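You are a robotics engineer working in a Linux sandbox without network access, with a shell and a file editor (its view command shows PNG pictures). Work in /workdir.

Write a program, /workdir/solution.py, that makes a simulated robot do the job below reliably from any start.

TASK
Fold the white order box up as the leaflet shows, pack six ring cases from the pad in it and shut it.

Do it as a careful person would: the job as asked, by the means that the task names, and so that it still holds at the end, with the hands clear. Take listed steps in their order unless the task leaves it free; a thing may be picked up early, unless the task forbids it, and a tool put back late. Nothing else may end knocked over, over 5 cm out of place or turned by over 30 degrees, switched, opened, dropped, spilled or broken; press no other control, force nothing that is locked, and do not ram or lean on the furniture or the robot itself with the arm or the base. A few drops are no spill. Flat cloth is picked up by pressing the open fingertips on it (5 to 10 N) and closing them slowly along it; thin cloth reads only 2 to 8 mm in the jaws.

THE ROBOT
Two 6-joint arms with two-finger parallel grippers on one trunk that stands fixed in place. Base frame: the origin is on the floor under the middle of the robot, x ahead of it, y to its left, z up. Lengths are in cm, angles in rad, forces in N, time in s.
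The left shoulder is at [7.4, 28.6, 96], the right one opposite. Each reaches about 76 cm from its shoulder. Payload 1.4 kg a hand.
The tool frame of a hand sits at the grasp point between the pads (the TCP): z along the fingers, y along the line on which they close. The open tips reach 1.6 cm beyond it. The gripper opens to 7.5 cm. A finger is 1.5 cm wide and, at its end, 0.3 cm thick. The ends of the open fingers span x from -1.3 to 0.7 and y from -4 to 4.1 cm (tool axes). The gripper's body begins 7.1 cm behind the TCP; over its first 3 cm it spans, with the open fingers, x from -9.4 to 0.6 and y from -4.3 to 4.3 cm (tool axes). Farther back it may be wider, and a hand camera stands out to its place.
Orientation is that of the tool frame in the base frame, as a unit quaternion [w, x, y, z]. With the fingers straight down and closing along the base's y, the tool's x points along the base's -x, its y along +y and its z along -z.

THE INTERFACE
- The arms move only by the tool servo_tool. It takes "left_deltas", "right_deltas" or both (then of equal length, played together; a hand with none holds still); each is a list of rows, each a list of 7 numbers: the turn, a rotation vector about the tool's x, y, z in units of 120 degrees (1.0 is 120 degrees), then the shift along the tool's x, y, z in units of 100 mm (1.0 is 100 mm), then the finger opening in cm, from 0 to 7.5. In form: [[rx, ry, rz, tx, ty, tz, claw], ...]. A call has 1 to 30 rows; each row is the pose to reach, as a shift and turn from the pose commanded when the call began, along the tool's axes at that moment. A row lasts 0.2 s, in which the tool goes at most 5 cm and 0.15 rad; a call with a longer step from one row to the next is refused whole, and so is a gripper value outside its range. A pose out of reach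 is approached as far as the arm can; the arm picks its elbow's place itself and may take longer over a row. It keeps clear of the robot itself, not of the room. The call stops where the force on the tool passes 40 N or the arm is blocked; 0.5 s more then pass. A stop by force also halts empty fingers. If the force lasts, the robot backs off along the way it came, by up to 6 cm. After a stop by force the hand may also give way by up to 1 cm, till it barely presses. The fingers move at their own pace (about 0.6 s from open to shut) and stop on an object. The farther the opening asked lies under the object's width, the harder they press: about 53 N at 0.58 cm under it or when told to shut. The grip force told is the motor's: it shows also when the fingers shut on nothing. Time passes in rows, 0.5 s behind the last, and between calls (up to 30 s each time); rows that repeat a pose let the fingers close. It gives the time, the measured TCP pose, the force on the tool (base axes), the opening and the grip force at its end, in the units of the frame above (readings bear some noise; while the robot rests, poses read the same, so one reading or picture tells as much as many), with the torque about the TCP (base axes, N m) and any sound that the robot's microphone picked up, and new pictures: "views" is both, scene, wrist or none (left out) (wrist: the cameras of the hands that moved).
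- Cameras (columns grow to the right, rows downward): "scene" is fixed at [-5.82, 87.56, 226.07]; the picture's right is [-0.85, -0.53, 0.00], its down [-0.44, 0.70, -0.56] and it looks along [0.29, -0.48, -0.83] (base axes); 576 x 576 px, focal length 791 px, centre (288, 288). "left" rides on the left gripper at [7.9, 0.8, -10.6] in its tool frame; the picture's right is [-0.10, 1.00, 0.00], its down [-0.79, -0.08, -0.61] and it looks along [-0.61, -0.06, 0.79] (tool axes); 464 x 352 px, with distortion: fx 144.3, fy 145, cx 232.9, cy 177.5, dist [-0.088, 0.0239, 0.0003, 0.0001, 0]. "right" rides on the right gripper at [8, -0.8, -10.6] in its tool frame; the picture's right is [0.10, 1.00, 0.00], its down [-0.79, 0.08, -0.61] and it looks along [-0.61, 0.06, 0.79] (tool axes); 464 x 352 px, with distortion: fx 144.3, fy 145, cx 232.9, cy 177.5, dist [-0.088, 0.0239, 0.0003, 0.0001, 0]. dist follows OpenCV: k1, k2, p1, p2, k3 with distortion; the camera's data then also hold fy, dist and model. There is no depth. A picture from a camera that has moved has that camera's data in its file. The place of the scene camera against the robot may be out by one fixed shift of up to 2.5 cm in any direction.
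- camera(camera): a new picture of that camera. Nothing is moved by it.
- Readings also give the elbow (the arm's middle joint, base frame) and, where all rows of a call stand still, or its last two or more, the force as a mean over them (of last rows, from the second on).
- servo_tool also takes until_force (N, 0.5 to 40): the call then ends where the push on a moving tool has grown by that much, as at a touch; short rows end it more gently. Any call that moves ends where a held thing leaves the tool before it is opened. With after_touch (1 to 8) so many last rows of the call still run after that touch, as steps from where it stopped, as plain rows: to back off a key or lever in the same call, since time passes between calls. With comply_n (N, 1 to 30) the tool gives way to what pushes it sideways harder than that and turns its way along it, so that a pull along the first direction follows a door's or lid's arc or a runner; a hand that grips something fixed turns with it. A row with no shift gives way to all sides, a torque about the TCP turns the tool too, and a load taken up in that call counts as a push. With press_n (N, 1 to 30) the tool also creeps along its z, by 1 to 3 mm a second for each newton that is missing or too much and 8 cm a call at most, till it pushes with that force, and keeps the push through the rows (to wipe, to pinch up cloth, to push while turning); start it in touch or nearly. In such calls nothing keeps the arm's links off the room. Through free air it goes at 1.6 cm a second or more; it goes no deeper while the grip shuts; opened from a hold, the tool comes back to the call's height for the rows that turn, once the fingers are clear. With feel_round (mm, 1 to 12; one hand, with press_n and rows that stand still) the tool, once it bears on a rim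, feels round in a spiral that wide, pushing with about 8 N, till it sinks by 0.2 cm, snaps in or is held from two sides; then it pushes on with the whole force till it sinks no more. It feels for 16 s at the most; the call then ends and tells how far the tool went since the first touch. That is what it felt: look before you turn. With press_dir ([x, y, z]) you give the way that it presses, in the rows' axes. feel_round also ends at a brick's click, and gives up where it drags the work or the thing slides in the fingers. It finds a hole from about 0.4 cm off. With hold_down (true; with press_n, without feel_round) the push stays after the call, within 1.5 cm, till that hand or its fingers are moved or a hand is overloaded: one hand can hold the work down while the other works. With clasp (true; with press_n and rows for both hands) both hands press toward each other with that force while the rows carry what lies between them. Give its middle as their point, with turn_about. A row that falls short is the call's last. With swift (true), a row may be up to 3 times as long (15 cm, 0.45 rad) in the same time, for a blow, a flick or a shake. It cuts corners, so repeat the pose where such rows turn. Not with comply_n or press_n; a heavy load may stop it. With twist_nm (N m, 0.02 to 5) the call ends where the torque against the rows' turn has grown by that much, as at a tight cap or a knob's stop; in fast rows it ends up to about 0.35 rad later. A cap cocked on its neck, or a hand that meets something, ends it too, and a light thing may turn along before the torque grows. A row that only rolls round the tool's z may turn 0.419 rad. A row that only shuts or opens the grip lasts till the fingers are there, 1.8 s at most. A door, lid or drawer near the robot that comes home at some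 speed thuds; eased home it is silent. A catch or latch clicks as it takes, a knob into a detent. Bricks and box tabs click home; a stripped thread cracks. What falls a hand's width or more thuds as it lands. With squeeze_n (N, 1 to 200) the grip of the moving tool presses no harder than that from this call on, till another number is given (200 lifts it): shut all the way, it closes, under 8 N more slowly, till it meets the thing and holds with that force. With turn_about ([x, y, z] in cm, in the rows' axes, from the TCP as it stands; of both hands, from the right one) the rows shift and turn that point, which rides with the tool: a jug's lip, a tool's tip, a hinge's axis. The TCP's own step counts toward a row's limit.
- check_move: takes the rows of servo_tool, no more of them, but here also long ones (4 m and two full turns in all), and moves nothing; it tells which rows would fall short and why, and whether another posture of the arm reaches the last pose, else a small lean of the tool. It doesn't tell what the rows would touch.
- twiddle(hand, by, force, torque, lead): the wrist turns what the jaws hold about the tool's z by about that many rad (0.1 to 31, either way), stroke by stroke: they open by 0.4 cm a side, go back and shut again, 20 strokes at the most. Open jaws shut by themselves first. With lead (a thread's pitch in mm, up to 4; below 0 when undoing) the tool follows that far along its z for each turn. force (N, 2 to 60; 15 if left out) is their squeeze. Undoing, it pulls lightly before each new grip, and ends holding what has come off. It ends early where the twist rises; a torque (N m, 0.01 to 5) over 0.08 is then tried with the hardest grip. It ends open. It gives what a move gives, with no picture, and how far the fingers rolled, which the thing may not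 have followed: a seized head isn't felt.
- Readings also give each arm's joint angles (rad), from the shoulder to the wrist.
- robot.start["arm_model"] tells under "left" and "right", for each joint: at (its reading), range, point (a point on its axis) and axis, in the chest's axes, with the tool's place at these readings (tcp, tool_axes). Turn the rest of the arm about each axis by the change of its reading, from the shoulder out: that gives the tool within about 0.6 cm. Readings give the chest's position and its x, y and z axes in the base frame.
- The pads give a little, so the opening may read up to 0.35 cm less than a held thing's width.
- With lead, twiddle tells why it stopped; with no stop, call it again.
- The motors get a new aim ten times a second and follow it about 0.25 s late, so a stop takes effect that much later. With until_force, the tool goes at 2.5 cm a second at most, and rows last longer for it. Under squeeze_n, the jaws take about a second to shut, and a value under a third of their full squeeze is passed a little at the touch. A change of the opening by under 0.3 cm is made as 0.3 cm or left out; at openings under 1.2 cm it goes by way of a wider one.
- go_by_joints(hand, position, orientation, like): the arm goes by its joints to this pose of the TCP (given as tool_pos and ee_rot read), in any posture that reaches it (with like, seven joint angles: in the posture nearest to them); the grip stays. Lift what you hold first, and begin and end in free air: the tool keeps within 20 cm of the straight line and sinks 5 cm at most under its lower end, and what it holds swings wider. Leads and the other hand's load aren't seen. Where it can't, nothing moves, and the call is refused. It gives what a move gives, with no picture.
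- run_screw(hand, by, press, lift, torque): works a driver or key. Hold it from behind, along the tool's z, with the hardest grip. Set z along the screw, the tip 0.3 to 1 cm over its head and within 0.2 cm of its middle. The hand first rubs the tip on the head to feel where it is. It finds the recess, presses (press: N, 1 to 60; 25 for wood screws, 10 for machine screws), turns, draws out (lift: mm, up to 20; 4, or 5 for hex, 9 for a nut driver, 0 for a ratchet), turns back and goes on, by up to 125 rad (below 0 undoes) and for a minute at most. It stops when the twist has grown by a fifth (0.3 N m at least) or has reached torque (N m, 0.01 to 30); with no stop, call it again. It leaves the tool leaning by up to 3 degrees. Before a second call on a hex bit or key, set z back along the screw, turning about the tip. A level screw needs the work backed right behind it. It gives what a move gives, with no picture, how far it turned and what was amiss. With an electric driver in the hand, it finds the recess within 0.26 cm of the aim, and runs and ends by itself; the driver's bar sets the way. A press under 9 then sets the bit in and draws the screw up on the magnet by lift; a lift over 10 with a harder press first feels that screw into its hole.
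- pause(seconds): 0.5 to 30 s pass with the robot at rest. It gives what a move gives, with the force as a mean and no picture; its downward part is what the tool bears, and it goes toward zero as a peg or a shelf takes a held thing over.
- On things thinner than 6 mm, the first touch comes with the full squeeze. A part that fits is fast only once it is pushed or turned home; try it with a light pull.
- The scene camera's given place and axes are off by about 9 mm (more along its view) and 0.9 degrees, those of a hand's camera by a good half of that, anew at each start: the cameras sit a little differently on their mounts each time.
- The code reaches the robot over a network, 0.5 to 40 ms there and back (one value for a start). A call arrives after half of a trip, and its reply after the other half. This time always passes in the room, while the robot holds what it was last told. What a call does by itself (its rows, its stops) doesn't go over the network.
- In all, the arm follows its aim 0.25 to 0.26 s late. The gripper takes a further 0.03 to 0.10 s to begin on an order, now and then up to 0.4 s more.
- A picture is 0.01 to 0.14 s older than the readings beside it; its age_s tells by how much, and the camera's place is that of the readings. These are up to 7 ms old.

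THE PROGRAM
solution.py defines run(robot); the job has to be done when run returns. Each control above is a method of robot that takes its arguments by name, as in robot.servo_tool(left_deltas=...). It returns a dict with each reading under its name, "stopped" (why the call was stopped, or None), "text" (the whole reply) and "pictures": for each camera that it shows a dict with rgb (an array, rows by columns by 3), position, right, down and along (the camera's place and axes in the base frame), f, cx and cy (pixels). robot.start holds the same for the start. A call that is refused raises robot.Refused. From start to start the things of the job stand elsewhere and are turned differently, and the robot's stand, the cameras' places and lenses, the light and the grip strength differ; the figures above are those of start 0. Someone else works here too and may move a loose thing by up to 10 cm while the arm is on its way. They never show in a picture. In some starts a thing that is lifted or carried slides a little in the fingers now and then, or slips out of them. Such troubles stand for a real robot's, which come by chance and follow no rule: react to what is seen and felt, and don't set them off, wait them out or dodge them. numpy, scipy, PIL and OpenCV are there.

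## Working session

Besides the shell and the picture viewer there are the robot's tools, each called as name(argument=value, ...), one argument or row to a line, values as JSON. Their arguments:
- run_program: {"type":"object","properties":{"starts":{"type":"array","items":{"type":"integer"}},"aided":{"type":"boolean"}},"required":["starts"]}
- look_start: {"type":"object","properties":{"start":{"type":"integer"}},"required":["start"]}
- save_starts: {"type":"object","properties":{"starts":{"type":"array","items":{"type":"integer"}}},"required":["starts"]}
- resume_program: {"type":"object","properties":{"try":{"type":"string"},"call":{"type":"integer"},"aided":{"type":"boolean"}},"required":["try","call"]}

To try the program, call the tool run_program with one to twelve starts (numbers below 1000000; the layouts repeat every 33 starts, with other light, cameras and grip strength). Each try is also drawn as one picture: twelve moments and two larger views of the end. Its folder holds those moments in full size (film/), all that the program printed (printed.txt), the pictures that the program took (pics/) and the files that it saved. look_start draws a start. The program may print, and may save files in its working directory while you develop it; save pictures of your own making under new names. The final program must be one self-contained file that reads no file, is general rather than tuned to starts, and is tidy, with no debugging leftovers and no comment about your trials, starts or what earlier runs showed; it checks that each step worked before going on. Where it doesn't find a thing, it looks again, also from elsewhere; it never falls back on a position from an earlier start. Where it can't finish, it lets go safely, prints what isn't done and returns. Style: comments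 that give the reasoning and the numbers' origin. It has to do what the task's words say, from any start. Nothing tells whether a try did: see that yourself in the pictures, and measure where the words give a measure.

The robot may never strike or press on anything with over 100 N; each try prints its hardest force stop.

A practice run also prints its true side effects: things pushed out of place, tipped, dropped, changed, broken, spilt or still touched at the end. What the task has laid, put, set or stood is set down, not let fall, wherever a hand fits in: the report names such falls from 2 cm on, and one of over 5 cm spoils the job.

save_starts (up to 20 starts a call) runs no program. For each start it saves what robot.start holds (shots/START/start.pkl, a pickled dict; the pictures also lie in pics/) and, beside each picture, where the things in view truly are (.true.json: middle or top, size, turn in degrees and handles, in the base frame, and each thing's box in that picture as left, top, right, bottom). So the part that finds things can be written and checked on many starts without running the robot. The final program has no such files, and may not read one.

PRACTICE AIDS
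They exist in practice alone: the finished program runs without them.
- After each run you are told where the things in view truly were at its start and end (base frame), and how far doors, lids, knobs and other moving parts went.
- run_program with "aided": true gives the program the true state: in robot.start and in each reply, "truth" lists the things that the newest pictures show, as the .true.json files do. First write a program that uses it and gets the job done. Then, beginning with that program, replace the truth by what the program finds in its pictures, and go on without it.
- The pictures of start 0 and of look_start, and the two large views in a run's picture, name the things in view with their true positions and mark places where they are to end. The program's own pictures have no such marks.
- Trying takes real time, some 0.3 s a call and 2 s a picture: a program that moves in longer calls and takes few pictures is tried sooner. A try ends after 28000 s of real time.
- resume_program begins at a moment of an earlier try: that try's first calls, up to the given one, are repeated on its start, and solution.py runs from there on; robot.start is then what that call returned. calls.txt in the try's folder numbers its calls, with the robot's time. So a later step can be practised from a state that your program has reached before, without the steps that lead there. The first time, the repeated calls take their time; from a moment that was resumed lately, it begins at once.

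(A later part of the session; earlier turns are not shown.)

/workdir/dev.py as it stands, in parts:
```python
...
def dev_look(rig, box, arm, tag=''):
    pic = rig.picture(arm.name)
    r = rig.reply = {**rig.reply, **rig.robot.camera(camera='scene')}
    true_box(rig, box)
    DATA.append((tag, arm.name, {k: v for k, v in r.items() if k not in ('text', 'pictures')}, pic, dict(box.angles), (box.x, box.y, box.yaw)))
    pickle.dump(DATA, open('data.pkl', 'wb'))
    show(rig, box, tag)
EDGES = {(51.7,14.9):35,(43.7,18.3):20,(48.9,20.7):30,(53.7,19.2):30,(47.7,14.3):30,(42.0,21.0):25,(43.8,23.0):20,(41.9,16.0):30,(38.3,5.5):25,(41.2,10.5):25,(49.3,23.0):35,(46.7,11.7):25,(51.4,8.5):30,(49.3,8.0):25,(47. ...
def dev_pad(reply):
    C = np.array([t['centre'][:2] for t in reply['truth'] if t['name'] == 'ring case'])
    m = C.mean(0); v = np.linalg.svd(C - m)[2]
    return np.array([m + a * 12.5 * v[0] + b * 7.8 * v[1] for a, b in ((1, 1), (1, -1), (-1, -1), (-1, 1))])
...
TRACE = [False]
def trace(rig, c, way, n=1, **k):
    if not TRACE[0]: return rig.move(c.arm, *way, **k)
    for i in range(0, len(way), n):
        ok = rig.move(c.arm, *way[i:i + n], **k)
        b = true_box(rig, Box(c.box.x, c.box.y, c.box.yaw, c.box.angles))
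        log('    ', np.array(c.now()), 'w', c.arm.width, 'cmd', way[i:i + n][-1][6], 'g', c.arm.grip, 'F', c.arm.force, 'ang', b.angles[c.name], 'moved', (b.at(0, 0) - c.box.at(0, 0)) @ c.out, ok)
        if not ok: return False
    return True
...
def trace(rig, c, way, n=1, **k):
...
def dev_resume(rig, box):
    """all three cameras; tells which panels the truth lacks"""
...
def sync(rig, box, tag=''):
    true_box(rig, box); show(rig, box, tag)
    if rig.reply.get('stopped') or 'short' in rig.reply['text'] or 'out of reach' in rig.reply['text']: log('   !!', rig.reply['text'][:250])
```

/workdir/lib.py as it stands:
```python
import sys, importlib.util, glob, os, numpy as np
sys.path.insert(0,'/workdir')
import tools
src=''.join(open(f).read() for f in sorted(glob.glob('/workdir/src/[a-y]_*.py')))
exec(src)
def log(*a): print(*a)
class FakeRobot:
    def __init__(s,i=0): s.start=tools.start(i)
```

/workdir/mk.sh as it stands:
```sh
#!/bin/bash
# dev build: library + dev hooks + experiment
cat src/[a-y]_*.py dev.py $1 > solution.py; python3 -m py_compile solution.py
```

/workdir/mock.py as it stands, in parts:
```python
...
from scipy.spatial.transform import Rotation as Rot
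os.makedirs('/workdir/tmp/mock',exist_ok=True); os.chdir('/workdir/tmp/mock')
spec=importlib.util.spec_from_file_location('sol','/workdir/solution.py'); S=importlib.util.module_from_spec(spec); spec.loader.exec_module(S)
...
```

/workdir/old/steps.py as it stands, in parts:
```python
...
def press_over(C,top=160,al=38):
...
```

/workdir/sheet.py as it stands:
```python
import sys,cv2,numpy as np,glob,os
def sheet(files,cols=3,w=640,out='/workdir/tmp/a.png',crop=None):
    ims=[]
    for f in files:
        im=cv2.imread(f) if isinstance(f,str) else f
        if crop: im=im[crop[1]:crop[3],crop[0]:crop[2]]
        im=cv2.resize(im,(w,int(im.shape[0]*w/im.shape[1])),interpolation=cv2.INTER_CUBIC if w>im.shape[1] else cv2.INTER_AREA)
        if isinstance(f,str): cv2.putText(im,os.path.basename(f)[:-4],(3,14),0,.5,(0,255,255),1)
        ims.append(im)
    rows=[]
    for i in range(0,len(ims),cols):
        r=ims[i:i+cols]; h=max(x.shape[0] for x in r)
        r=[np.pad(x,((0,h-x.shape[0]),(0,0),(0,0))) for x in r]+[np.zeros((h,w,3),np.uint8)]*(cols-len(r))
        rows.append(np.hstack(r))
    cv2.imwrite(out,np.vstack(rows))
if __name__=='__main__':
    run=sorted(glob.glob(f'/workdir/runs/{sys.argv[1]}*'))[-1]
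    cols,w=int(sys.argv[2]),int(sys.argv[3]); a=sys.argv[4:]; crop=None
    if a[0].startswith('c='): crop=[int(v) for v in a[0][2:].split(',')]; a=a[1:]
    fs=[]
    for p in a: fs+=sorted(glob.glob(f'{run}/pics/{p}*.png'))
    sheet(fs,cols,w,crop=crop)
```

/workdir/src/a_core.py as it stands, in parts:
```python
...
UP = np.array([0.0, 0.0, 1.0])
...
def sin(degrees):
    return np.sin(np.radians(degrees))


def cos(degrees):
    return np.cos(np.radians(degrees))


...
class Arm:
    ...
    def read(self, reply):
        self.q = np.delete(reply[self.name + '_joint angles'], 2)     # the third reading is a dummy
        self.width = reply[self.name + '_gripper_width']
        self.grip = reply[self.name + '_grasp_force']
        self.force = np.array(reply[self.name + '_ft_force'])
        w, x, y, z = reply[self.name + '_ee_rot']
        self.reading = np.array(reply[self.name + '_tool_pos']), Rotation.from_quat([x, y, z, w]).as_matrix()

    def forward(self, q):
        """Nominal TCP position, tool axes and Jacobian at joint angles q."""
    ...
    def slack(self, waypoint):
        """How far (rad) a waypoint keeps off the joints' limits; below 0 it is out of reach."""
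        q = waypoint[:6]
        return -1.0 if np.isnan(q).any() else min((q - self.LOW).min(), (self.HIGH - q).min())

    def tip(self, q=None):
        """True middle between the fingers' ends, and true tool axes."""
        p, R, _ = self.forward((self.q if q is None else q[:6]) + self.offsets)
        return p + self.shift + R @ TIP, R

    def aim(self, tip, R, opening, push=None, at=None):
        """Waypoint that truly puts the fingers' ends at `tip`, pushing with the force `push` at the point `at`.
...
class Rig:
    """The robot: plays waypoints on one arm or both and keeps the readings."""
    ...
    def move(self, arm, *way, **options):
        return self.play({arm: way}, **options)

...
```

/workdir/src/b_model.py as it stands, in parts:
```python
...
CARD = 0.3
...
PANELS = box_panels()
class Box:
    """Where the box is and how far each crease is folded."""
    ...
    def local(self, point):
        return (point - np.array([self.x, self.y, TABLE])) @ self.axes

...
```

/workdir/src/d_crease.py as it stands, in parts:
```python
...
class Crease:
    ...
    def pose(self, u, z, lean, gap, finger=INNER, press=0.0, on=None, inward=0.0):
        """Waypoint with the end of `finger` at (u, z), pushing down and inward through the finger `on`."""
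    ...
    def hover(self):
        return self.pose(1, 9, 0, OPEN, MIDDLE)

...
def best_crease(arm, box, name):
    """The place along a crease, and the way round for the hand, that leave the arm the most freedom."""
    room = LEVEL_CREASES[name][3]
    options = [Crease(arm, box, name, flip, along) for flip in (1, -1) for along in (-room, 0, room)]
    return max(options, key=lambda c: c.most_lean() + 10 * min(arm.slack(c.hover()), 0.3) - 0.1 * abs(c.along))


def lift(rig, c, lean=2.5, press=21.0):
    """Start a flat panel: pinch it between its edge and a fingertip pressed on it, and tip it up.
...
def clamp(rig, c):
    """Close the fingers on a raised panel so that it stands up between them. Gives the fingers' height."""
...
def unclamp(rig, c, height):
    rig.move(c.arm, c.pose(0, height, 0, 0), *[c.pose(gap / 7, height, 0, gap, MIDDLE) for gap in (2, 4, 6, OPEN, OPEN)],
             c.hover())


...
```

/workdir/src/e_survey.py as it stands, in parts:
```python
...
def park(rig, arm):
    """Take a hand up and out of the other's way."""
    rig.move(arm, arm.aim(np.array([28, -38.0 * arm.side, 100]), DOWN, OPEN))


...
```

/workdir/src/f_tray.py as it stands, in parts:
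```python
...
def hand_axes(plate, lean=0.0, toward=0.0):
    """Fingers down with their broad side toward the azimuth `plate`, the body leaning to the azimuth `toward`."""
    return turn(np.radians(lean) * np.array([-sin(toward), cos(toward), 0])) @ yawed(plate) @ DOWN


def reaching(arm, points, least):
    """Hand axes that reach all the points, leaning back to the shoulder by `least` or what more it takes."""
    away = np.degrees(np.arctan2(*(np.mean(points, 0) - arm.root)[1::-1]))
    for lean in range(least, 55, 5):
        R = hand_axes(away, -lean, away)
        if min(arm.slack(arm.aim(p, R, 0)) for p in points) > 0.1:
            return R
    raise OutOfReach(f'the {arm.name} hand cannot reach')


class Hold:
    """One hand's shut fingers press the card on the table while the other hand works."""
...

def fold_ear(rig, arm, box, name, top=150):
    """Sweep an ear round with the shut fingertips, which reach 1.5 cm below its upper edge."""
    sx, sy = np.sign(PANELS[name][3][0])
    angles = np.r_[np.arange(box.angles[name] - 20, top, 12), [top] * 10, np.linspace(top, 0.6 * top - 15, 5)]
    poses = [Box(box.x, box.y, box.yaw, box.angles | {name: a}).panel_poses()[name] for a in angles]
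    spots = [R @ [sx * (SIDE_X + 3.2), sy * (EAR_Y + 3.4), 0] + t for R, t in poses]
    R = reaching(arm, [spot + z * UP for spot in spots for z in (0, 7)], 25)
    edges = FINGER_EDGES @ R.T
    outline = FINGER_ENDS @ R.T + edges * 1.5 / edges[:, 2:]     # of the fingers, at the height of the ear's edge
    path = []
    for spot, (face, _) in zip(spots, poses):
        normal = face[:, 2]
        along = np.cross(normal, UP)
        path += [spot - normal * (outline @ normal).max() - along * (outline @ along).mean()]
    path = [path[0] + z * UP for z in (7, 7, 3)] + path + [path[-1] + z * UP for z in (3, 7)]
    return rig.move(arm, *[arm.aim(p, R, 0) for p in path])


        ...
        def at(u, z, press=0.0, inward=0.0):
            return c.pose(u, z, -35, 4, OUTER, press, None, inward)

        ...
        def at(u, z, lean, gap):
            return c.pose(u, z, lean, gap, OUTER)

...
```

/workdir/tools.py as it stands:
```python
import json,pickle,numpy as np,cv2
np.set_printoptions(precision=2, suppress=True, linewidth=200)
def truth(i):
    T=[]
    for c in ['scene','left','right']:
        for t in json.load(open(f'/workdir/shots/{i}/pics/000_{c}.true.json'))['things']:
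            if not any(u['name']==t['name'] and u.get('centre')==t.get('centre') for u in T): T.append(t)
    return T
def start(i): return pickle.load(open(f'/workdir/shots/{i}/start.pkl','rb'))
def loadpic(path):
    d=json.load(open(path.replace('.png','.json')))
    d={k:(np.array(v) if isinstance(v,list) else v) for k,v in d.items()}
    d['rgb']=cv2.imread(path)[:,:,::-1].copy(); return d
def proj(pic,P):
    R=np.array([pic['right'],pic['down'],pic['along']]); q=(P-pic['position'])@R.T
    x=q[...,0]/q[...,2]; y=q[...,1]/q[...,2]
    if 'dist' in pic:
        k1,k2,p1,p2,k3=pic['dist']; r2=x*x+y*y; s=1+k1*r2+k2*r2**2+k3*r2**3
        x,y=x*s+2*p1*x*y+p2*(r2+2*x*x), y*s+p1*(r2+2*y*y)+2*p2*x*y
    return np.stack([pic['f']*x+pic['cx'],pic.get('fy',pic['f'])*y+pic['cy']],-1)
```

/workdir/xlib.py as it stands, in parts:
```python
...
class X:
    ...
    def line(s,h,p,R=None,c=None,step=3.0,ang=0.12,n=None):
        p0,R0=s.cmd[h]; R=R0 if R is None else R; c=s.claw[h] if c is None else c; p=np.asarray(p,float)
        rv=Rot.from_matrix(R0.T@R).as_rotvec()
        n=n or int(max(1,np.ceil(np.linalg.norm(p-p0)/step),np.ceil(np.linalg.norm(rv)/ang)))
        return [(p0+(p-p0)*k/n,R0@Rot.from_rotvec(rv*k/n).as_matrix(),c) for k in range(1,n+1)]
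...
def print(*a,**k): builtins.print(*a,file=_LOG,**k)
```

resume_program(
  try="runs/043_start0",
  call=148,
  aided=true,
)

```text
start 0: the program crashed; ended at 212 s after 6 calls; force stops 5, the hardest at 40 N; side effects: none; picture: runs/046_start0/film.png
truly, at the start (base frame, cm): white order box middle [51.7, 14.9, 75.1], turned 22.0 degrees; ring case middle [52.5, -34.9, 76.9], turned 126.0 degrees; white order box inside top [51.6, 15.0, 75.3], turned 22.0 degrees; ring case middle [59.1, -29.5, 76.9], turned 134.0 degrees; ring case middle [65.6, -24.1, 76.9], turned 132.0 degrees; ring case middle [60.5, -17.9, 76.9], turned 125.0 degrees; ring case middle [47.4, -28.7, 76.9], turned 133.0 degrees; ring case middle [54.0, -23.3, 76.9], turned 130.0 degrees; white order box left side middle [40.0, 10.2, 75.1], turned to 0.0 degrees (shut 90.0, open 0.0); white order box left back ear middle [36.0, 20.0, 75.1], turned to 0.0 degrees (shut 90.0, open 0.0); white order box left front ear middle [44.0, 0.2, 75.1], turned to -0.0 degrees (shut 90.0, open 0.0); white order box left lid wing middle [33.1, 30.1, 75.1], turned to 0.0 degrees (shut 90.0, open 0.0); white order box front wall middle [55.6, 5.0, 75.1], turned to -0.0 degrees (shut 90.0, open 0.0); white order box back wall middle [47.7, 24.7, 75.1], turned to -0.0 degrees (shut 90.0, open 0.0); pink mould half middle [47.5, -45.0, 75.8], turned -84.0 degrees; white order box wall top middle [56.7, 2.4, 75.1], turned to 0.0 degrees (shut 90.0, open 0.0)
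truly, at the end (base frame, cm): white order box middle [39.4, 14.5, 75.2], turned -3.0 degrees; ring case middle [52.5, -34.9, 76.9], turned 126.0 degrees; white order box inside top [39.4, 14.6, 75.3], turned -3.0 degrees; ring case middle [59.1, -29.5, 76.9], turned 134.0 degrees; ring case middle [65.6, -24.1, 76.9], turned 132.0 degrees; ring case middle [60.5, -17.9, 76.9], turned 125.0 degrees; ring case middle [47.4, -28.7, 76.9], turned 133.0 degrees; ring case middle [54.0, -23.3, 76.9], turned 130.0 degrees; white order box inner wall middle [38.6, -1.7, 75.2], turned to 0.1 degrees (shut 90.0, open 0.0); white order box wall top middle [38.7, 1.1, 75.2], turned to -0.0 degrees (shut 90.0, open 0.0); white order box left front ear middle [28.3, 4.3, 77.6], turned to -0.7 degrees (shut 90.0, open 0.0); white order box front wall middle [38.9, 3.8, 75.2], turned to -0.0 degrees (shut 90.0, open 0.0); white order box right front ear middle [51.5, 3.1, 75.2], turned to 1.1 degrees (shut 90.0, open 0.0); white order box left side middle [28.9, 15.0, 77.6], turned to 79.8 degrees (shut 90.0, open 0.0); white order box right back ear middle [52.6, 24.4, 75.2], turned to 1.1 degrees (shut 90.0, open 0.0); white order box right lid wing middle [52.1, 34.9, 75.2], turned to 1.1 degrees (shut 90.0, open 0.0)
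truly, parts that move: white order box left side turns from 90 (shut) to 0 (open) degrees: 0 at the start, 0 to 80.1 on the way, 79.8 at the end; white order box left back ear turns from 90 (shut) to 0 (open) degrees: 0 at the start, 0 to 0 on the way, 0 at the end; white order box left front ear turns from 90 (shut) to 0 (open) degrees: -0 at the start, -0.7 to -0 on the way, -0.7 at the end; white order box left lid wing turns from 90 (shut) to 0 (open) degrees: 0 at the start, 0 to 0 on the way, 0 at the end; white order box front wall turns from 90 (shut) to 0 (open) degrees: -0 at the start, -0 to 0.5 on the way, -0 at the end; white order box back wall turns from 90 (shut) to 0 (open) degrees: -0 at the start, -0 to -0 on the way, 0 at the end; white order box wall top turns from 90 (shut) to 0 (open) degrees: 0 at the start, 0 to 0 on the way, -0 at the end; white order box right side turns from 90 (shut) to 0 (open) degrees: 0.4 at the start, 0 to 0.4 on the way, 0.2 at the end
Traceback (most recent call last):
  File "solution.py", line 877, in run
    fold_ear(rig, L, box, name); sync(rig, box, name)
    ~~~~~~~~^^^^^^^^^^^^^^^^^^^
  File "solution.py", line 719, in fold_ear
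    R = reaching(arm, [spot + z * UP for spot in spots for z in (0, 7)], 25)
  File "solution.py", line 690, in reaching
    raise OutOfReach(f'the {arm.name} hand cannot reach')
<run_path>.OutOfReach: the left hand cannot reach
```

```bash
cd /workdir && cat runs/046_start0/log.txt | cut -c1-300; tail -8 runs/046_start0/calls.txt; cat > tmp/t.py <<'EOF'
exec(open('/workdir/lib.py').read())
rig=Rig(FakeRobot(0))
np.set_printoptions(precision=2,suppress=True,linewidth=200)
for arm,pts in ((rig.left,([27,25,79],[27,25,86],[24,25,76],[33,19,79],[53,26,86],[53,38,86])),(rig.right,([54,15,86],[54,15,79],[49,22,86],[49,22,79]))):
  for p in pts:
    p=np.array(p,float); away=np.degrees(np.arctan2(*(p-arm.root)[1::-1]))
    print(arm.name,p,[round(float(arm.slack(arm.aim(p,hand_axes(away,-l,away),0))),2) for l in (0,10,20,25,30,40,50,60)], arm.aim(p,hand_axes(away,-25,away),0)[:6])
EOF
python3 tmp/t.py
```

```text
state from /workdir/runs/043_start0/state.pkl
missing ['lid', 'lid flap', 'left side', 'left front ear', 'left back ear', 'left lid wing']
resume t 203.7 box 39.4 14.5 -3.0 rfe=1 rbe=1 rlw=1
147 202.9 s servo_tool
148 203.7 s servo_tool
149 203.7 s camera
150 203.8 s camera
151 203.8 s camera
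152 205.3 s servo_tool
153 210.2 s servo_tool
154 212.0 s servo_tool
left [27. 25. 79.] [0.69, 0.52, 0.34, 0.25, 0.16, -0.01, -0.19, -1.0] [ 0.23 -0.2   2.8   0.11  1.57  0.  ]
left [27. 25. 86.] [0.65, 0.68, 0.52, 0.44, 0.37, 0.21, 0.06, -0.08] [ 0.23 -0.43  2.61  0.53  1.57  0.  ]
left [24. 25. 76.] [0.53, 0.36, 0.18, 0.09, 0.0, -0.18, -1.0, -2.08] [ 0.27 -0.16  2.96 -0.09  1.57 -0.  ]
left [33. 19. 79.] [0.86, 0.83, 0.63, 0.53, 0.44, 0.25, 0.08, -0.06] [0.39 0.1  2.52 0.08 1.57 0.  ]
left [53. 26. 86.] [-1.0, 0.45, 0.78, 0.94, 1.1, 1.12, 0.9, 0.72] [ 0.08  0.56  1.55  0.59  1.57 -0.  ]
left [53. 38. 86.] [-1.0, 0.43, 0.77, 0.93, 1.09, 1.14, 0.92, 0.74] [-0.17  0.58  1.52  0.61  1.57  0.  ]
right [54. 15. 86.] [-1.0, -1.0, -1.0, -1.0, -1.0, -1.0, 0.57, 0.88] [nan nan nan nan nan nan]
right [54. 15. 79.] [-1.0, -1.0, -1.0, -1.0, -1.0, 0.16, 0.66, 0.92] [nan nan nan nan nan nan]
right [49. 22. 86.] [-1.0, -1.0, -1.0, -1.0, -1.0, -1.0, 0.38, 0.75] [nan nan nan nan nan nan]
right [49. 22. 79.] [-1.0, -1.0, -1.0, -1.0, -1.0, -1.0, 0.49, 0.79] [nan nan nan nan nan nan]
```

```bash
cd /workdir && cat > tmp/t.py <<'EOF'
exec(open('/workdir/lib.py').read())
import os; os.chdir('/workdir/tmp')
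exec(open('/workdir/dev.py').read())
import matplotlib
EOF
cat > tmp/t.py <<'EOF'
exec(open('/workdir/lib.py').read())
import os; os.chdir('/workdir/tmp')
exec(open('/workdir/dev.py').read())
def pad_limit(pad, x, half=15.5, room=4):
    P = np.concatenate([np.linspace(a, b, 30) for a, b in zip(pad, np.roll(pad, -1, 0))])
    P = P[abs(P[:, 0] - x) < half]
    return P[:, 1].max() + 18.85 + room if len(P) else -99
ims=[]
for i in range(33):
    T=tools.truth(i); b=[t for t in T if t['name']=='white order box'][0]
    pad=dev_pad({'truth':T}); e=EDGES[tuple(b['centre'][:2])]
    n=sum(t['name']=='ring case' for t in T)
    print(i,'edge',e,'box',b['centre'][:2],b['yaw'],'n',n,'pad',pad.mean(0).round(0),'ymin',round(pad_limit(pad,41.5)),round(pad_limit(pad,max(37,e+6))),round(pad_limit(pad,max(37,e+6),10.5,3)))
    im=np.full((300,220,3),255,np.uint8)
    def px(p): p=np.array(p)[...,:2]; return np.stack([p[...,0]*2.4,160-p[...,1]*2.4],-1).astype(np.int32)
    cv2.line(im,tuple(px([e,-70])),tuple(px([e,70])),(0,0,0))
    B=Box(*b['centre'][:2],b['yaw'])
    for nme,(_,_,_,o) in PANELS.items(): cv2.polylines(im,[px([B.at(*p) for p in o])],True,(120,120,120))
    cv2.polylines(im,[px(pad)],True,(0,120,0))
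    for t in T:
        if t['name']=='ring case': cv2.circle(im,tuple(px(t['centre'])),5,(255,0,0),-1)
        elif not t['name'].startswith('white order box') and 'centre' in t: cv2.circle(im,tuple(px(t['centre'])),6,(0,0,255),1)
    for s in (30,-30): cv2.circle(im,tuple(px([6,s])),3,(0,0,0),-1); cv2.circle(im,tuple(px([6,s])),int(52*2.4),(200,200,0),1)
    cv2.putText(im,str(i),(3,14),0,.5,(0,0,0)); ims.append(im)
ims+=[np.full_like(im,255)]*3
cv2.imwrite('/workdir/tmp/a.png',np.vstack([np.hstack(ims[k:k+9]) for k in range(0,36,9)]))
EOF
python3 tmp/t.py
```

```text
0 edge 35 box [51.7, 14.9] 22.0 n 6 pad [ 57. -26.] ymin 7 6 1
1 edge 20 box [43.7, 18.3] -11.0 n 6 pad [ 34. -15.] ymin 23 23 22
2 edge 30 box [48.9, 20.7] 40.0 n 6 pad [ 46. -17.] ymin 20 20 19
3 edge 30 box [53.7, 19.2] 19.0 n 6 pad [ 51. -18.] ymin 18 15 11
4 edge 30 box [47.7, 14.3] 18.0 n 6 pad [ 48. -20.] ymin 17 17 14
5 edge 25 box [42.0, 21.0] 7.0 n 6 pad [ 51. -14.] ymin 23 23 22
6 edge 20 box [43.8, 23.0] -12.0 n 6 pad [44. -6.] ymin 26 26 25
7 edge 30 box [41.9, 16.0] -8.0 n 6 pad [ 48. -19.] ymin 13 13 11
8 edge 25 box [38.3, 5.5] -14.0 n 6 pad [ 39. -29.] ymin 9 9 8
9 edge 25 box [41.2, 10.5] -13.0 n 6 pad [ 38. -25.] ymin 11 11 10
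10 edge 35 box [49.3, 23.0] 36.0 n 6 pad [ 48. -14.] ymin 23 23 22
11 edge 25 box [46.7, 11.7] 11.0 n 6 pad [ 43. -24.] ymin 14 14 13
12 edge 30 box [51.4, 8.5] 10.0 n 6 pad [ 53. -24.] ymin 11 11 10
13 edge 25 box [49.3, 8.0] 1.0 n 6 pad [ 52. -28.] ymin 9 9 8
14 edge 30 box [47.5, 34.2] -14.0 n 6 pad [50. -6.] ymin 30 30 29
15 edge 30 box [47.4, 26.8] 7.0 n 6 pad [ 51. -10.] ymin 28 27 20
16 edge 30 box [43.8, 14.2] -15.0 n 6 pad [ 44. -19.] ymin 17 17 16
17 edge 30 box [51.0, 13.5] -172.0 n 6 pad [ 52. -34.] ymin -2 -2 -3
18 edge 30 box [46.9, 17.0] 26.0 n 6 pad [ 50. -23.] ymin 14 11 6
19 edge 20 box [38.9, 27.6] -16.0 n 6 pad [ 41. -16.] ymin 21 21 20
20 edge 30 box [44.5, 17.7] -12.0 n 6 pad [ 58. -14.] ymin 24 21 15
21 edge 30 box [45.3, 12.1] 25.0 n 6 pad [ 54. -23.] ymin 8 8 7
22 edge 20 box [36.9, 17.6] -1.0 n 6 pad [ 40. -17.] ymin 19 19 18
23 edge 25 box [42.6, 5.2] 20.0 n 6 pad [ 52. -26.] ymin 11 10 7
24 edge 20 box [32.6, 19.7] 18.0 n 6 pad [ 46. -15.] ymin 21 21 19
25 edge 25 box [41.2, 8.0] 13.0 n 6 pad [ 46. -22.] ymin 10 10 9
26 edge 25 box [45.1, 12.9] -13.0 n 6 pad [ 51. -17.] ymin 16 14 12
27 edge 35 box [48.9, 23.2] -17.0 n 6 pad [ 54. -16.] ymin 21 21 20
28 edge 30 box [47.5, 6.0] 22.0 n 6 pad [ 54. -24.] ymin 7 7 6
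29 edge 35 box [50.3, 25.1] 16.0 n 6 pad [54. -8.] ymin 27 27 26
30 edge 30 box [46.6, 16.0] 19.0 n 6 pad [ 51. -25.] ymin 12 10 4
31 edge 25 box [40.8, 15.2] 35.0 n 6 pad [ 44. -16.] ymin 18 17 15
32 edge 25 box [39.9, 22.5] 18.0 n 6 pad [40. -6.] ymin 28 28 27
```

View /workdir/tmp/a.png

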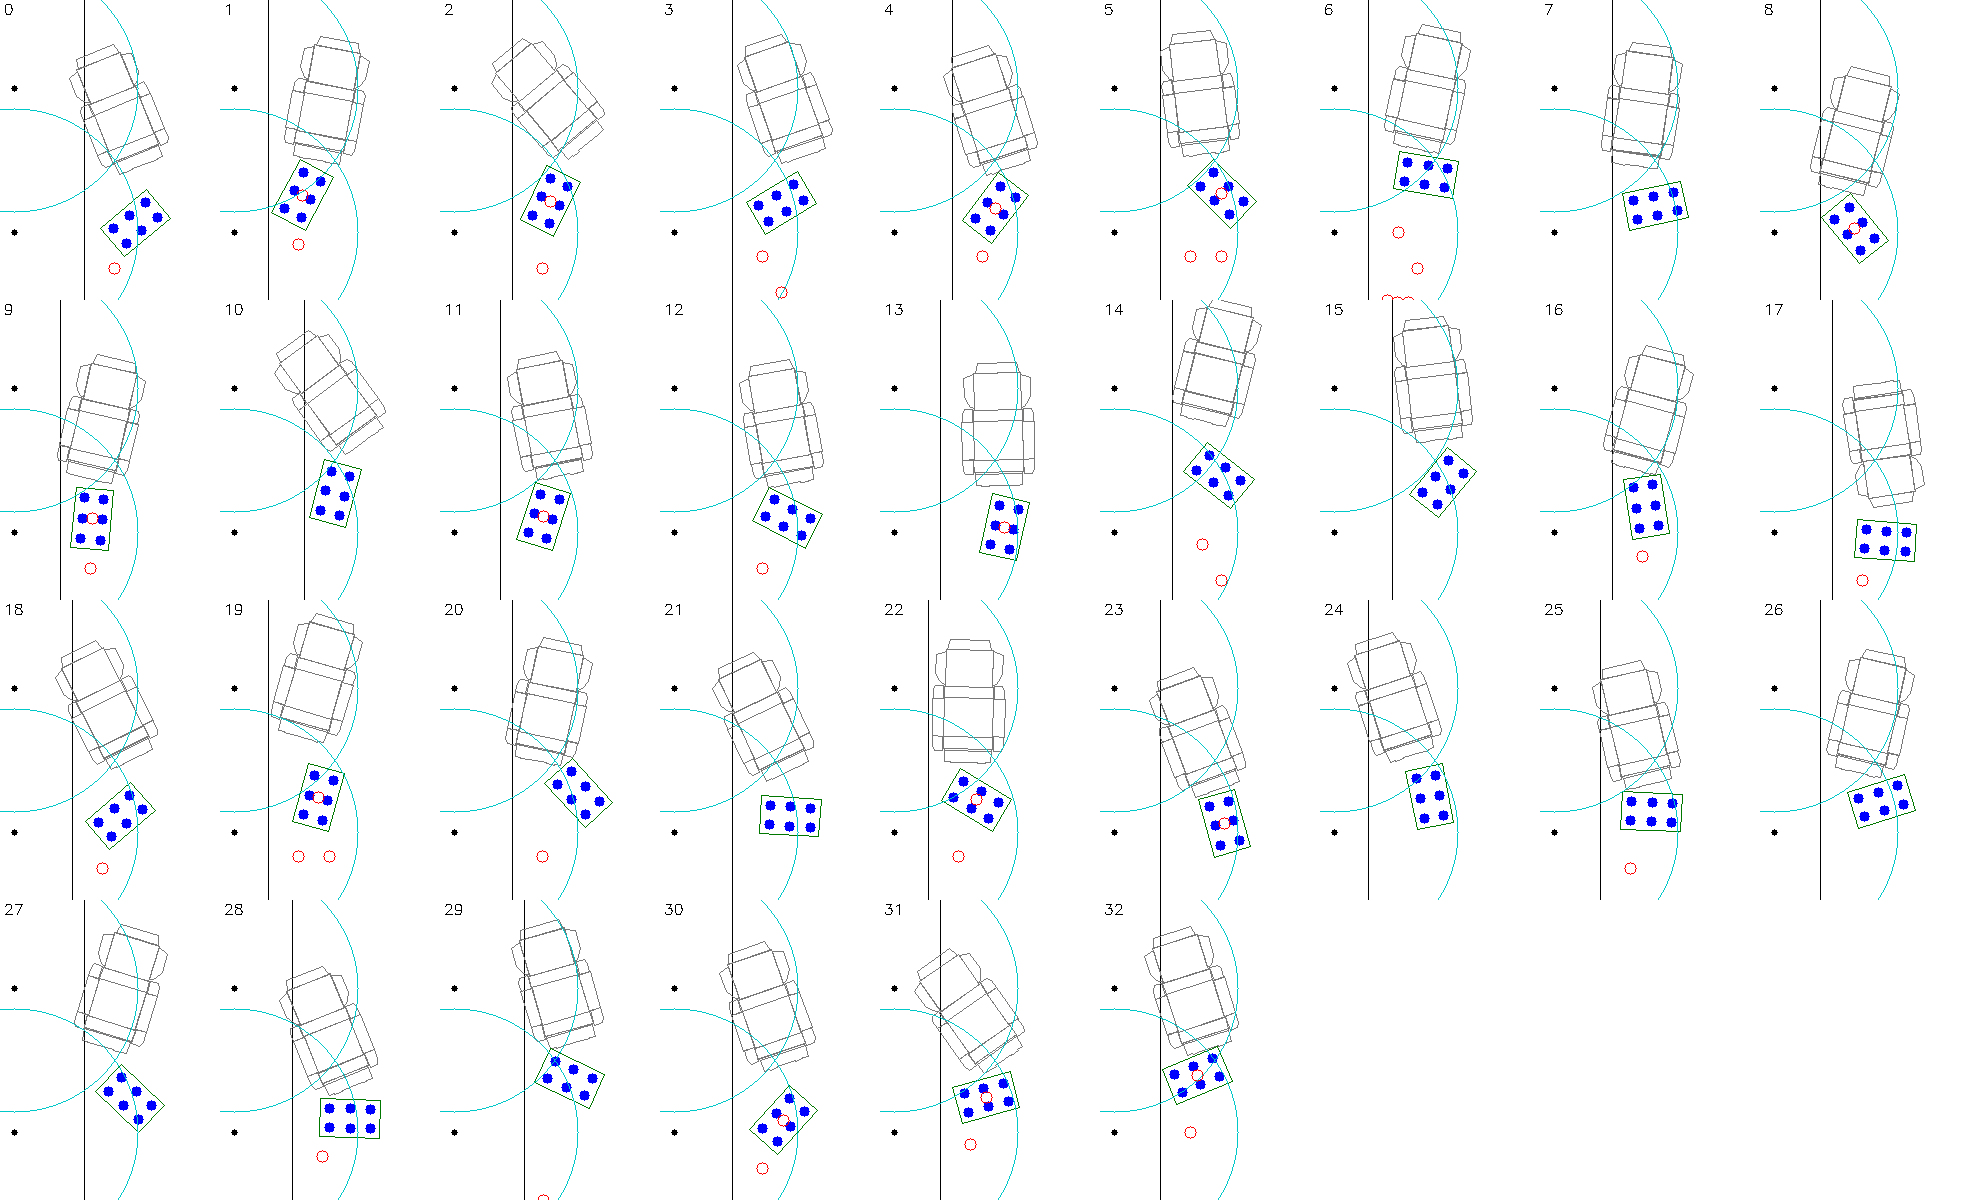

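```bash
cd /workdir
python3 - <<'EOF'
s=open('src/f_tray.py').read()
a=s.index('def fold_ear')
s=s[:a]+'''def press_over(rig, c, top):
    """Push a raised panel over, nearly flat, with the shut fingertips."""
    r = c.width - 1.2
    first, last = c.width * cos(c.angle) + 2, c.width * cos(0.6 * top) + 1.5

    def on_face(angle):
        return c.pose(r * cos(angle) + 0.45 * sin(angle), CARD / 2 + r * sin(angle) - 0.15 * cos(angle), 0, 0,
                      press=-3 * cos(angle))

    way = [c.pose(u, z, 0, 0) for u, z in ((first, 9), (first, 9), (first, 6), (first, r), (first - 1.5, r), (1, r))]
    way += [on_face(a) for a in [*np.arange(90, top, 10), *[top] * 12, *np.arange(top, 90, -15)]]
    return trace(rig, c, way + [c.pose(last, z, 0, 0) for z in (r + 0.5, 9)], 4)


'''+s[a:]
s=s.replace("""    for lean in range(least, 55, 5):
        R = hand_axes(away, -lean, away)
        if min(arm.slack(arm.aim(p, R, 0)) for p in points) > 0.1:""","""    for lean in sorted(range(0, 55, 5), key=lambda lean: abs(lean - least)):
        R = hand_axes(away, -lean, away)
        if min(arm.slack(arm.aim(p, R, 0)) for p in points) > 0.1:""")
open('src/f_tray.py','w').write(s)
EOF
cat > exp20.py <<'EOF'

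def run(robot):
    rig = Rig(robot); box = Box(0, 0, 0, {'left side': 80}); L, R = rig.left, rig.right
    dev_resume(rig, box)
    for attempt in range(4):
        c = best_crease(L, box, 'right side'); rig.move(L, c.hover()); dev_look(rig, box, L, 'rs')
        if c.angle > 40: break
        lift(rig, c) if c.angle < 5 else unclamp(rig, c, clamp(rig, c))
    spot = box.at(-4, -16.5, CARD)
    with Hold(rig, R, spot, reaching(R, [spot, spot + 10 * UP], 30), 20):
        sync(rig, box, 'held')
        TRACE[0] = True
        for name in ('right side', 'left side'):
            c = best_crease(L, box, name); c.along = 0
            press_over(rig, c, 150); sync(rig, box, name)
        for name in ('left back ear', 'right back ear', 'right front ear'):
            fold_ear(rig, L, box, name); sync(rig, box, name)
            dev_look(rig, box, L, 'ears')
    park(rig, R)
    with Hold(rig, L, box.at(0, 18, CARD), hand_axes(box.yaw - 90, 15, box.yaw + 90)):
        for name in ('left front ear',):
            fold_ear(rig, R, box, name); sync(rig, box, name)
    dev_look(rig, box, R, 'ears')
EOF
./mk.sh exp20.py; POSE=40.5,14.2,-4,80 python3 mock.py 0; POSE=41.5,28,0,80 python3 mock.py 6
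```

```text
Traceback (most recent call last):
  File "/workdir/mock.py", line 36, in <module>
    R=Robot(i); S.run(R); print(i,'calls',R.calls,'t',R.r['t'])
                ~~~~~^^^
  File "/workdir/solution.py", line 897, in run
    press_over(rig, c, 150); sync(rig, box, name)
    ~~~~~~~~~~^^^^^^^^^^^^^
  File "/workdir/solution.py", line 724, in press_over
    return trace(rig, c, way + [c.pose(last, z, 0, 0) for z in (r + 0.5, 9)], 4)
  File "/workdir/solution.py", line 864, in trace
    ok = rig.move(c.arm, *way[i:i + n], **k)
  File "/workdir/solution.py", line 212, in move
    return self.play({arm: way}, **options)
           ~~~~~~~~~^^^^^^^^^^^^^^^^^^^^^^^
  File "/workdir/solution.py", line 185, in play
    raise OutOfReach(f'the {arm.name} hand cannot reach')
sol.OutOfReach: the left hand cannot reach
Traceback (most recent call last):
  File "/workdir/mock.py", line 36, in <module>
    R=Robot(i); S.run(R); print(i,'calls',R.calls,'t',R.r['t'])
                ~~~~~^^^
  File "/workdir/solution.py", line 897, in run
    press_over(rig, c, 150); sync(rig, box, name)
    ~~~~~~~~~~^^^^^^^^^^^^^
  File "/workdir/solution.py", line 724, in press_over
    return trace(rig, c, way + [c.pose(last, z, 0, 0) for z in (r + 0.5, 9)], 4)
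  File "/workdir/solution.py", line 864, in trace
    ok = rig.move(c.arm, *way[i:i + n], **k)
  File "/workdir/solution.py", line 212, in move
    return self.play({arm: way}, **options)
           ~~~~~~~~~^^^^^^^^^^^^^^^^^^^^^^^
  File "/workdir/solution.py", line 185, in play
    raise OutOfReach(f'the {arm.name} hand cannot reach')
sol.OutOfReach: the left hand cannot reach
```

resume_program(
  try="runs/043_start0",
  call=148,
  aided=true,
)

```text
start 0: the program crashed; ended at 214 s after 12 calls; force stops 0; side effects: order box right front ear is still touched; picture: runs/047_start0/film.png
truly, at the start (base frame, cm): white order box middle [51.7, 14.9, 75.1], turned 22.0 degrees; ring case middle [52.5, -34.9, 76.9], turned 126.0 degrees; white order box inside top [51.6, 15.0, 75.3], turned 22.0 degrees; ring case middle [59.1, -29.5, 76.9], turned 134.0 degrees; ring case middle [65.6, -24.1, 76.9], turned 132.0 degrees; ring case middle [60.5, -17.9, 76.9], turned 125.0 degrees; ring case middle [47.4, -28.7, 76.9], turned 133.0 degrees; ring case middle [54.0, -23.3, 76.9], turned 130.0 degrees; white order box left side middle [40.0, 10.2, 75.1], turned to 0.0 degrees (shut 90.0, open 0.0); white order box left back ear middle [36.0, 20.0, 75.1], turned to 0.0 degrees (shut 90.0, open 0.0); white order box left front ear middle [44.0, 0.2, 75.1], turned to -0.0 degrees (shut 90.0, open 0.0); white order box left lid wing middle [33.1, 30.1, 75.1], turned to 0.0 degrees (shut 90.0, open 0.0); white order box front wall middle [55.6, 5.0, 75.1], turned to -0.0 degrees (shut 90.0, open 0.0); white order box back wall middle [47.7, 24.7, 75.1], turned to -0.0 degrees (shut 90.0, open 0.0); pink mould half middle [47.5, -45.0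, 75.8], turned -84.0 degrees; white order box wall top middle [56.7, 2.4, 75.1], turned to 0.0 degrees (shut 90.0, open 0.0)
truly, at the end (base frame, cm): white order box middle [16.6, 24.0, 9.3], turned -166.0 degrees; ring case middle [52.5, -34.9, 76.9], turned 126.0 degrees; white order box inside top [16.5, 24.2, 9.1], turned -166.0 degrees; ring case middle [59.1, -29.5, 76.9], turned 134.0 degrees; ring case middle [65.6, -24.1, 76.9], turned 132.0 degrees; ring case middle [60.5, -17.9, 76.9], turned 125.0 degrees; ring case middle [47.4, -28.7, 76.9], turned 133.0 degrees; ring case middle [54.0, -23.3, 76.9], turned 130.0 degrees; pink mould half middle [47.5, -45.0, 75.8], turned -84.0 degrees; box leaflet middle [84.1, 13.6, 88.3], turned -88.0 degrees; pad middle [56.5, -26.4, 75.3], turned 129.0 degrees; yellow mould half middle [60.5, -45.0, 75.8], turned -95.0 degrees; mould clamp middle [55.5, -60.0, 78.8], turned -90.0 degrees
truly, parts that move: white order box left side turns from 90 (shut) to 0 (open) degrees: 0 at the start, 0 to 79.8 on the way, 79.8 at the end; white order box left back ear turns from 90 (shut) to 0 (open) degrees: 0 at the start, 0 to 0 on the way, -0 at the end; white order box left front ear turns from 90 (shut) to 0 (open) degrees: -0 at the start, -0 to -0 on the way, -0 at the end; white order box left lid wing turns from 90 (shut) to 0 (open) degrees: 0 at the start, 0 to 0 on the way, 0 at the end; white order box front wall turns from 90 (shut) to 0 (open) degrees: -0 at the start, -0 to 0.2 on the way, 0.1 at the end; white order box back wall turns from 90 (shut) to 0 (open) degrees: -0 at the start, -0 to 0.1 on the way, 0.1 at the end; white order box wall top turns from 90 (shut) to 0 (open) degrees: 0 at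 the start, 0 to 0 on the way, -0 at the end; white order box right side turns from 90 (shut) to 0 (open) degrees: 0.2 at the start, 0 to 0.2 on the way, 0.2 at the end
Traceback (most recent call last):
  File "solution.py", line 890, in run
    lift(rig, c) if c.angle < 5 else unclamp(rig, c, clamp(rig, c))
    ~~~~^^^^^^^^
  File "solution.py", line 520, in lift
    if rig.move(c.arm, *[astride(z, wide) for z in (2.5, 1.5, 1.5, 0.7, 0.1)],
       ~~~~~~~~^^^^^^^^^^^^^^^^^^^^^^^^^^^^^^^^^^^^^^^^^^^^^^^^^^^^^^^^^^^^^^^
  File "solution.py", line 212, in move
    return self.play({arm: way}, **options)
           ~~~~~~~~~^^^^^^^^^^^^^^^^^^^^^^^
  File "solution.py", line 185, in play
    raise OutOfReach(f'the {arm.name} hand cannot reach')
<run_path>.OutOfReach: the left hand cannot reach
```

```bash
cd /workdir && cat runs/047_start0/log.txt | cut -c1-260
```

```text
state from /workdir/runs/043_start0/state.pkl
missing ['lid', 'lid flap', 'left side', 'left front ear', 'left back ear', 'left lid wing']
resume t 203.7 box 39.4 14.5 -3.0 ls=80 rfe=1 rbe=1 rlw=1
rs t 205.2 box 39.4 14.5 -3.0 ls=80 rfe=1 rbe=1 rlw=1
  lift g 1.5 -4.88 -7.07
rs t 214.2 box 16.6 24.0 -166.0 ls=80 rfe=1 rbe=1 rlw=1
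```

```bash
cd /workdir && tail -14 runs/047_start0/calls.txt; python3 sheet.py 047 2 464 '' ; ls runs/047_start0/pics runs/047_start0/film | head -40; python3 - <<'EOF'
import pickle,numpy as np
D=pickle.load(open('/workdir/runs/047_start0/data.pkl','rb'))
for d in D: print(d[0],{k:v for k,v in d[2].items() if k.startswith('left')})
EOF
```

```text
147 210.3 s servo_tool
148 203.7 s servo_tool
149 203.7 s camera
150 203.8 s camera
151 203.8 s camera
152 205.2 s servo_tool
153 205.2 s camera
154 205.2 s camera
155 208.6 s servo_tool
156 211.8 s servo_tool
157 213.3 s servo_tool
158 214.2 s servo_tool
159 214.2 s camera
160 214.2 s camera
runs/047_start0/film:
00_203s.png
01_203s.png
02_204s.png
03_204s.png
04_204s.png
05_205s.png
06_205s.png
07_214s.png
08_214s.png
09_214s.png
10_214s.png
11_214s.png

runs/047_start0/pics:
181_scene.json
181_scene.png
182_left.json
182_left.png
183_right.json
183_right.png
185_left.json
185_left.png
186_scene.json
186_scene.png
191_left.json
191_left.png
192_scene.json
192_scene.png
rs {'left_tool_pos': [47.18, 14.93, 86.33], 'left_ee_rot': [-0.022, 0.716, 0.698, -0.004], 'left_ft_force': [4.4, -3.4, -0.8], 'left_ft_torque': [-0.03, -0.09, 0.02], 'left_gripper_width': 7.51, 'left_grasp_force': 0.0, 'left_joint angles': [0.445, 0.831, 0.0, 1.121, 1.232, 1.58, -1.152], 'left_elbow': [25.4, 20.71, 113.79], "left joints allow a turn about the tool's z of": [0.873, -3.316]}
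rs {'left_tool_pos': [46.18, 15.4, 86.28], 'left_ee_rot': [-0.038, 0.715, 0.698, -0.008], 'left_ft_force': [-0.1, 0.0, -0.2], 'left_mean force': [-0.26, 0.24, -0.44], 'left_ft_torque': [-0.03, -0.01, -0.01], 'left_gripper_width': 7.51, 'left_grasp_force': 0.0, 'left_joint angles': [0.447, 0.82, 0.0, 1.148, 1.251, 1.581, -1.148], 'left_elbow': [25.2, 20.8, 113.99], "left joints allow a turn about the tool's z of": [0.873, -3.316]}
```

View /workdir/runs/047_start0/film.png

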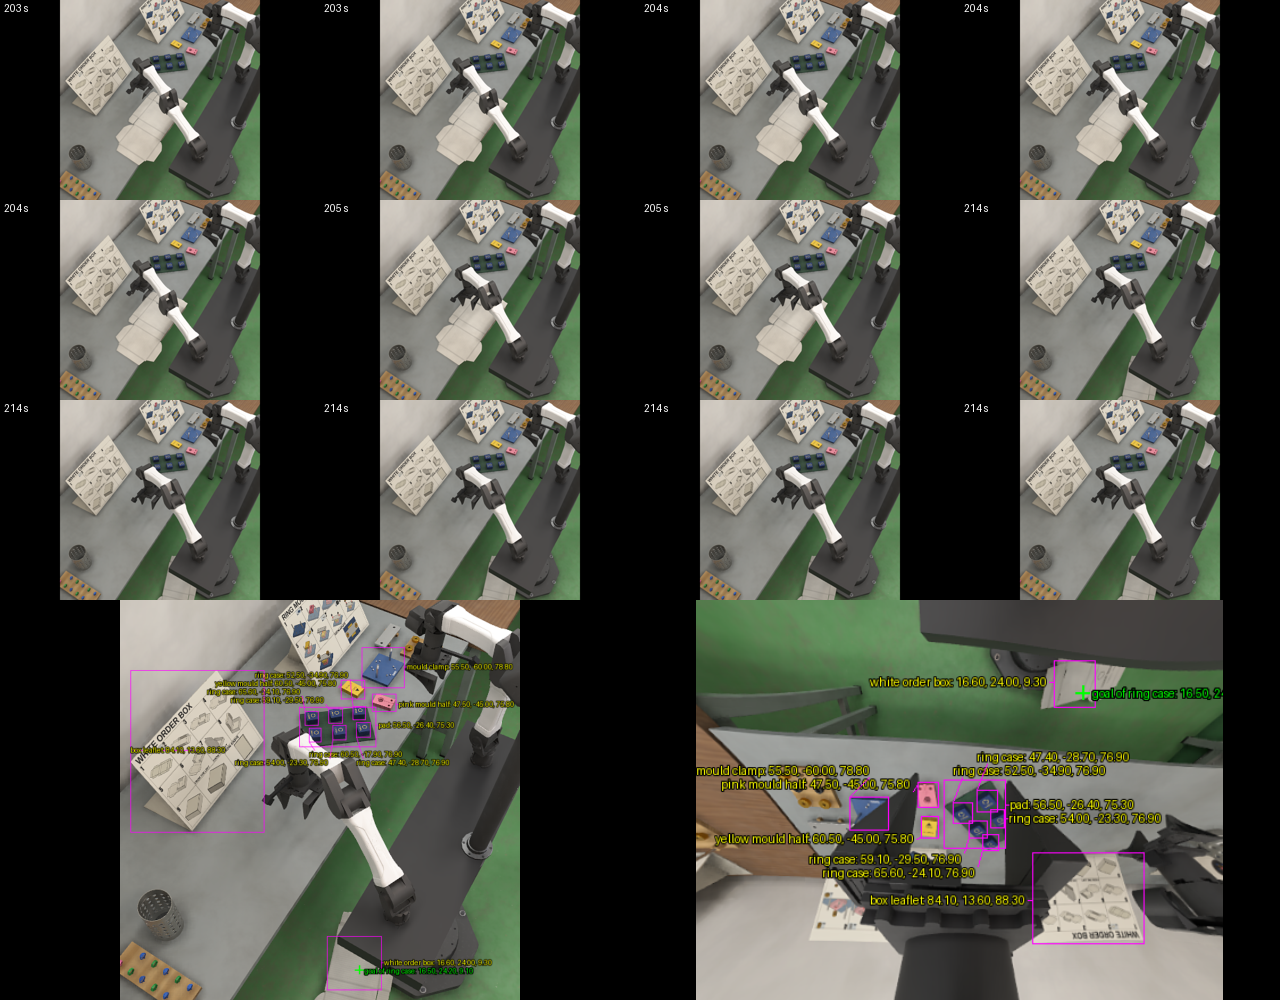

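```bash
cd /workdir && cat > tmp/t.py <<'EOF'
exec(open('/workdir/lib.py').read())
import pickle
np.set_printoptions(precision=2,suppress=True,linewidth=200)
rig=Rig(FakeRobot(0)); k,arms,more=pickle.load(open('/workdir/runs/043_start0/state.pkl','rb'))
for a,v in zip(rig.arms,arms): a.offsets,a.shift,a.mount=v
L=rig.left
D=pickle.load(open('/workdir/runs/047_start0/data.pkl','rb'))
box=Box(39.4,14.5,-3); c=best_crease(L,box,'right side'); print(c.flip,c.along,c.hover(),L.tip(c.hover())[0],L.forward(c.hover())[0])
for d in D: L.read(d[2]); print(L.q,L.tip()[0],L.forward(L.q)[0])
for d in pickle.load(open('/workdir/runs/043_start0/data.pkl','rb')):
    L.read(d[2]); b=Box(*d[5],d[4]); print(d[0][:32], b.local(L.tip()[0]))
EOF
python3 tmp/t.py; cat runs/047_start0/pics/182_left.json | head -c 600
```

```text
1 0 [ 0.45  0.83  1.13  1.08  1.57 -1.15  7.5 ] [50.53 13.92 84.  ] [50.2  13.25 85.92]
[ 0.45  0.83  1.12  1.23  1.58 -1.15] [47.36 15.68 84.76] [47.22 14.97 86.35]
[ 0.45  0.82  1.15  1.25  1.58 -1.15] [46.29 16.1  84.78] [46.19 15.37 86.28]
move by left side flip -1 to 46. [-11.28   5.01   9.36]
moved [-11.58   5.24   8.52]
move by left side flip -1 to 46. [-11.34   5.24   8.69]
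moved [-13.35   5.09   8.89]
move by left side flip 1 to 46.5 [-11.34   5.05   8.82]
moved [-13.12   4.94   8.66]
move by left side flip 1 to 46.5 [-11.08   5.     8.91]
moved [-13.14   4.98   8.7 ]
move by left side flip 1 to 46.5 [-11.2    5.07   9.  ]
moved [-13.32   5.11   8.79]
move by left side flip 1 to 46.5 [-11.01   5.09   9.01]
moved [-13.01   4.96   8.64]
left side flip 1 along -5 lean 3 [-11.1    5.08   8.96]
left side flip 1 along -5 lean 3 [-12.28   4.99   8.83]
left side flip 1 along -5 lean 3 [-11.39   4.86   8.53]
left side flip 1 along -5 lean 3 [-11.02   4.9    8.78]
left side flip 1 along -5 lean 3 [-11.13   4.87   8.81]
left side flip 1 along -5 lean 3 [-11.04   4.96   8.56]
left side flip 1 along -5 lean 3 [-11.24   5.15   8.97]
left side flip 1 along -5 lean 3 [-11.21   5.09   8.85]
move by left side flip 1 to 41.5 [-11.04   5.08   8.76]
moved [-11.39   5.24   8.66]
right side flip 1 along 0 lean 4 [11.29  0.13  9.18]
right side flip 1 along 0 lean 4 [11.43  0.22  8.66]
right side flip 1 along 0 lean 4 [11.04 -0.04  8.45]
right side flip 1 along 0 lean 4 [11.27  0.07  9.05]
right side flip 1 along 0 lean 4 [11.59  0.4   9.37]
right side flip 1 along 0 lean 4 [11.53  0.11  9.26]
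right side flip 1 along 0 lean 4 [11.32  0.16  7.61]
right side flip 1 along 0 lean 4 [12.03  0.12  7.56]
{"position": [57.23, 17.94, 99.03], "right": [0.9214, -0.0956, 0.3767], "down": [-0.3194, -0.7384, 0.5939], "along": [0.2214, -0.6676, -0.7109], "f": 144.3, "cx": 232.9, "cy": 177.5, "fy": 145.0, "dist": [-0.088, 0.0239, 0.0003, 0.0001, 0], "model": "radial", "age_s": 0.049}
```

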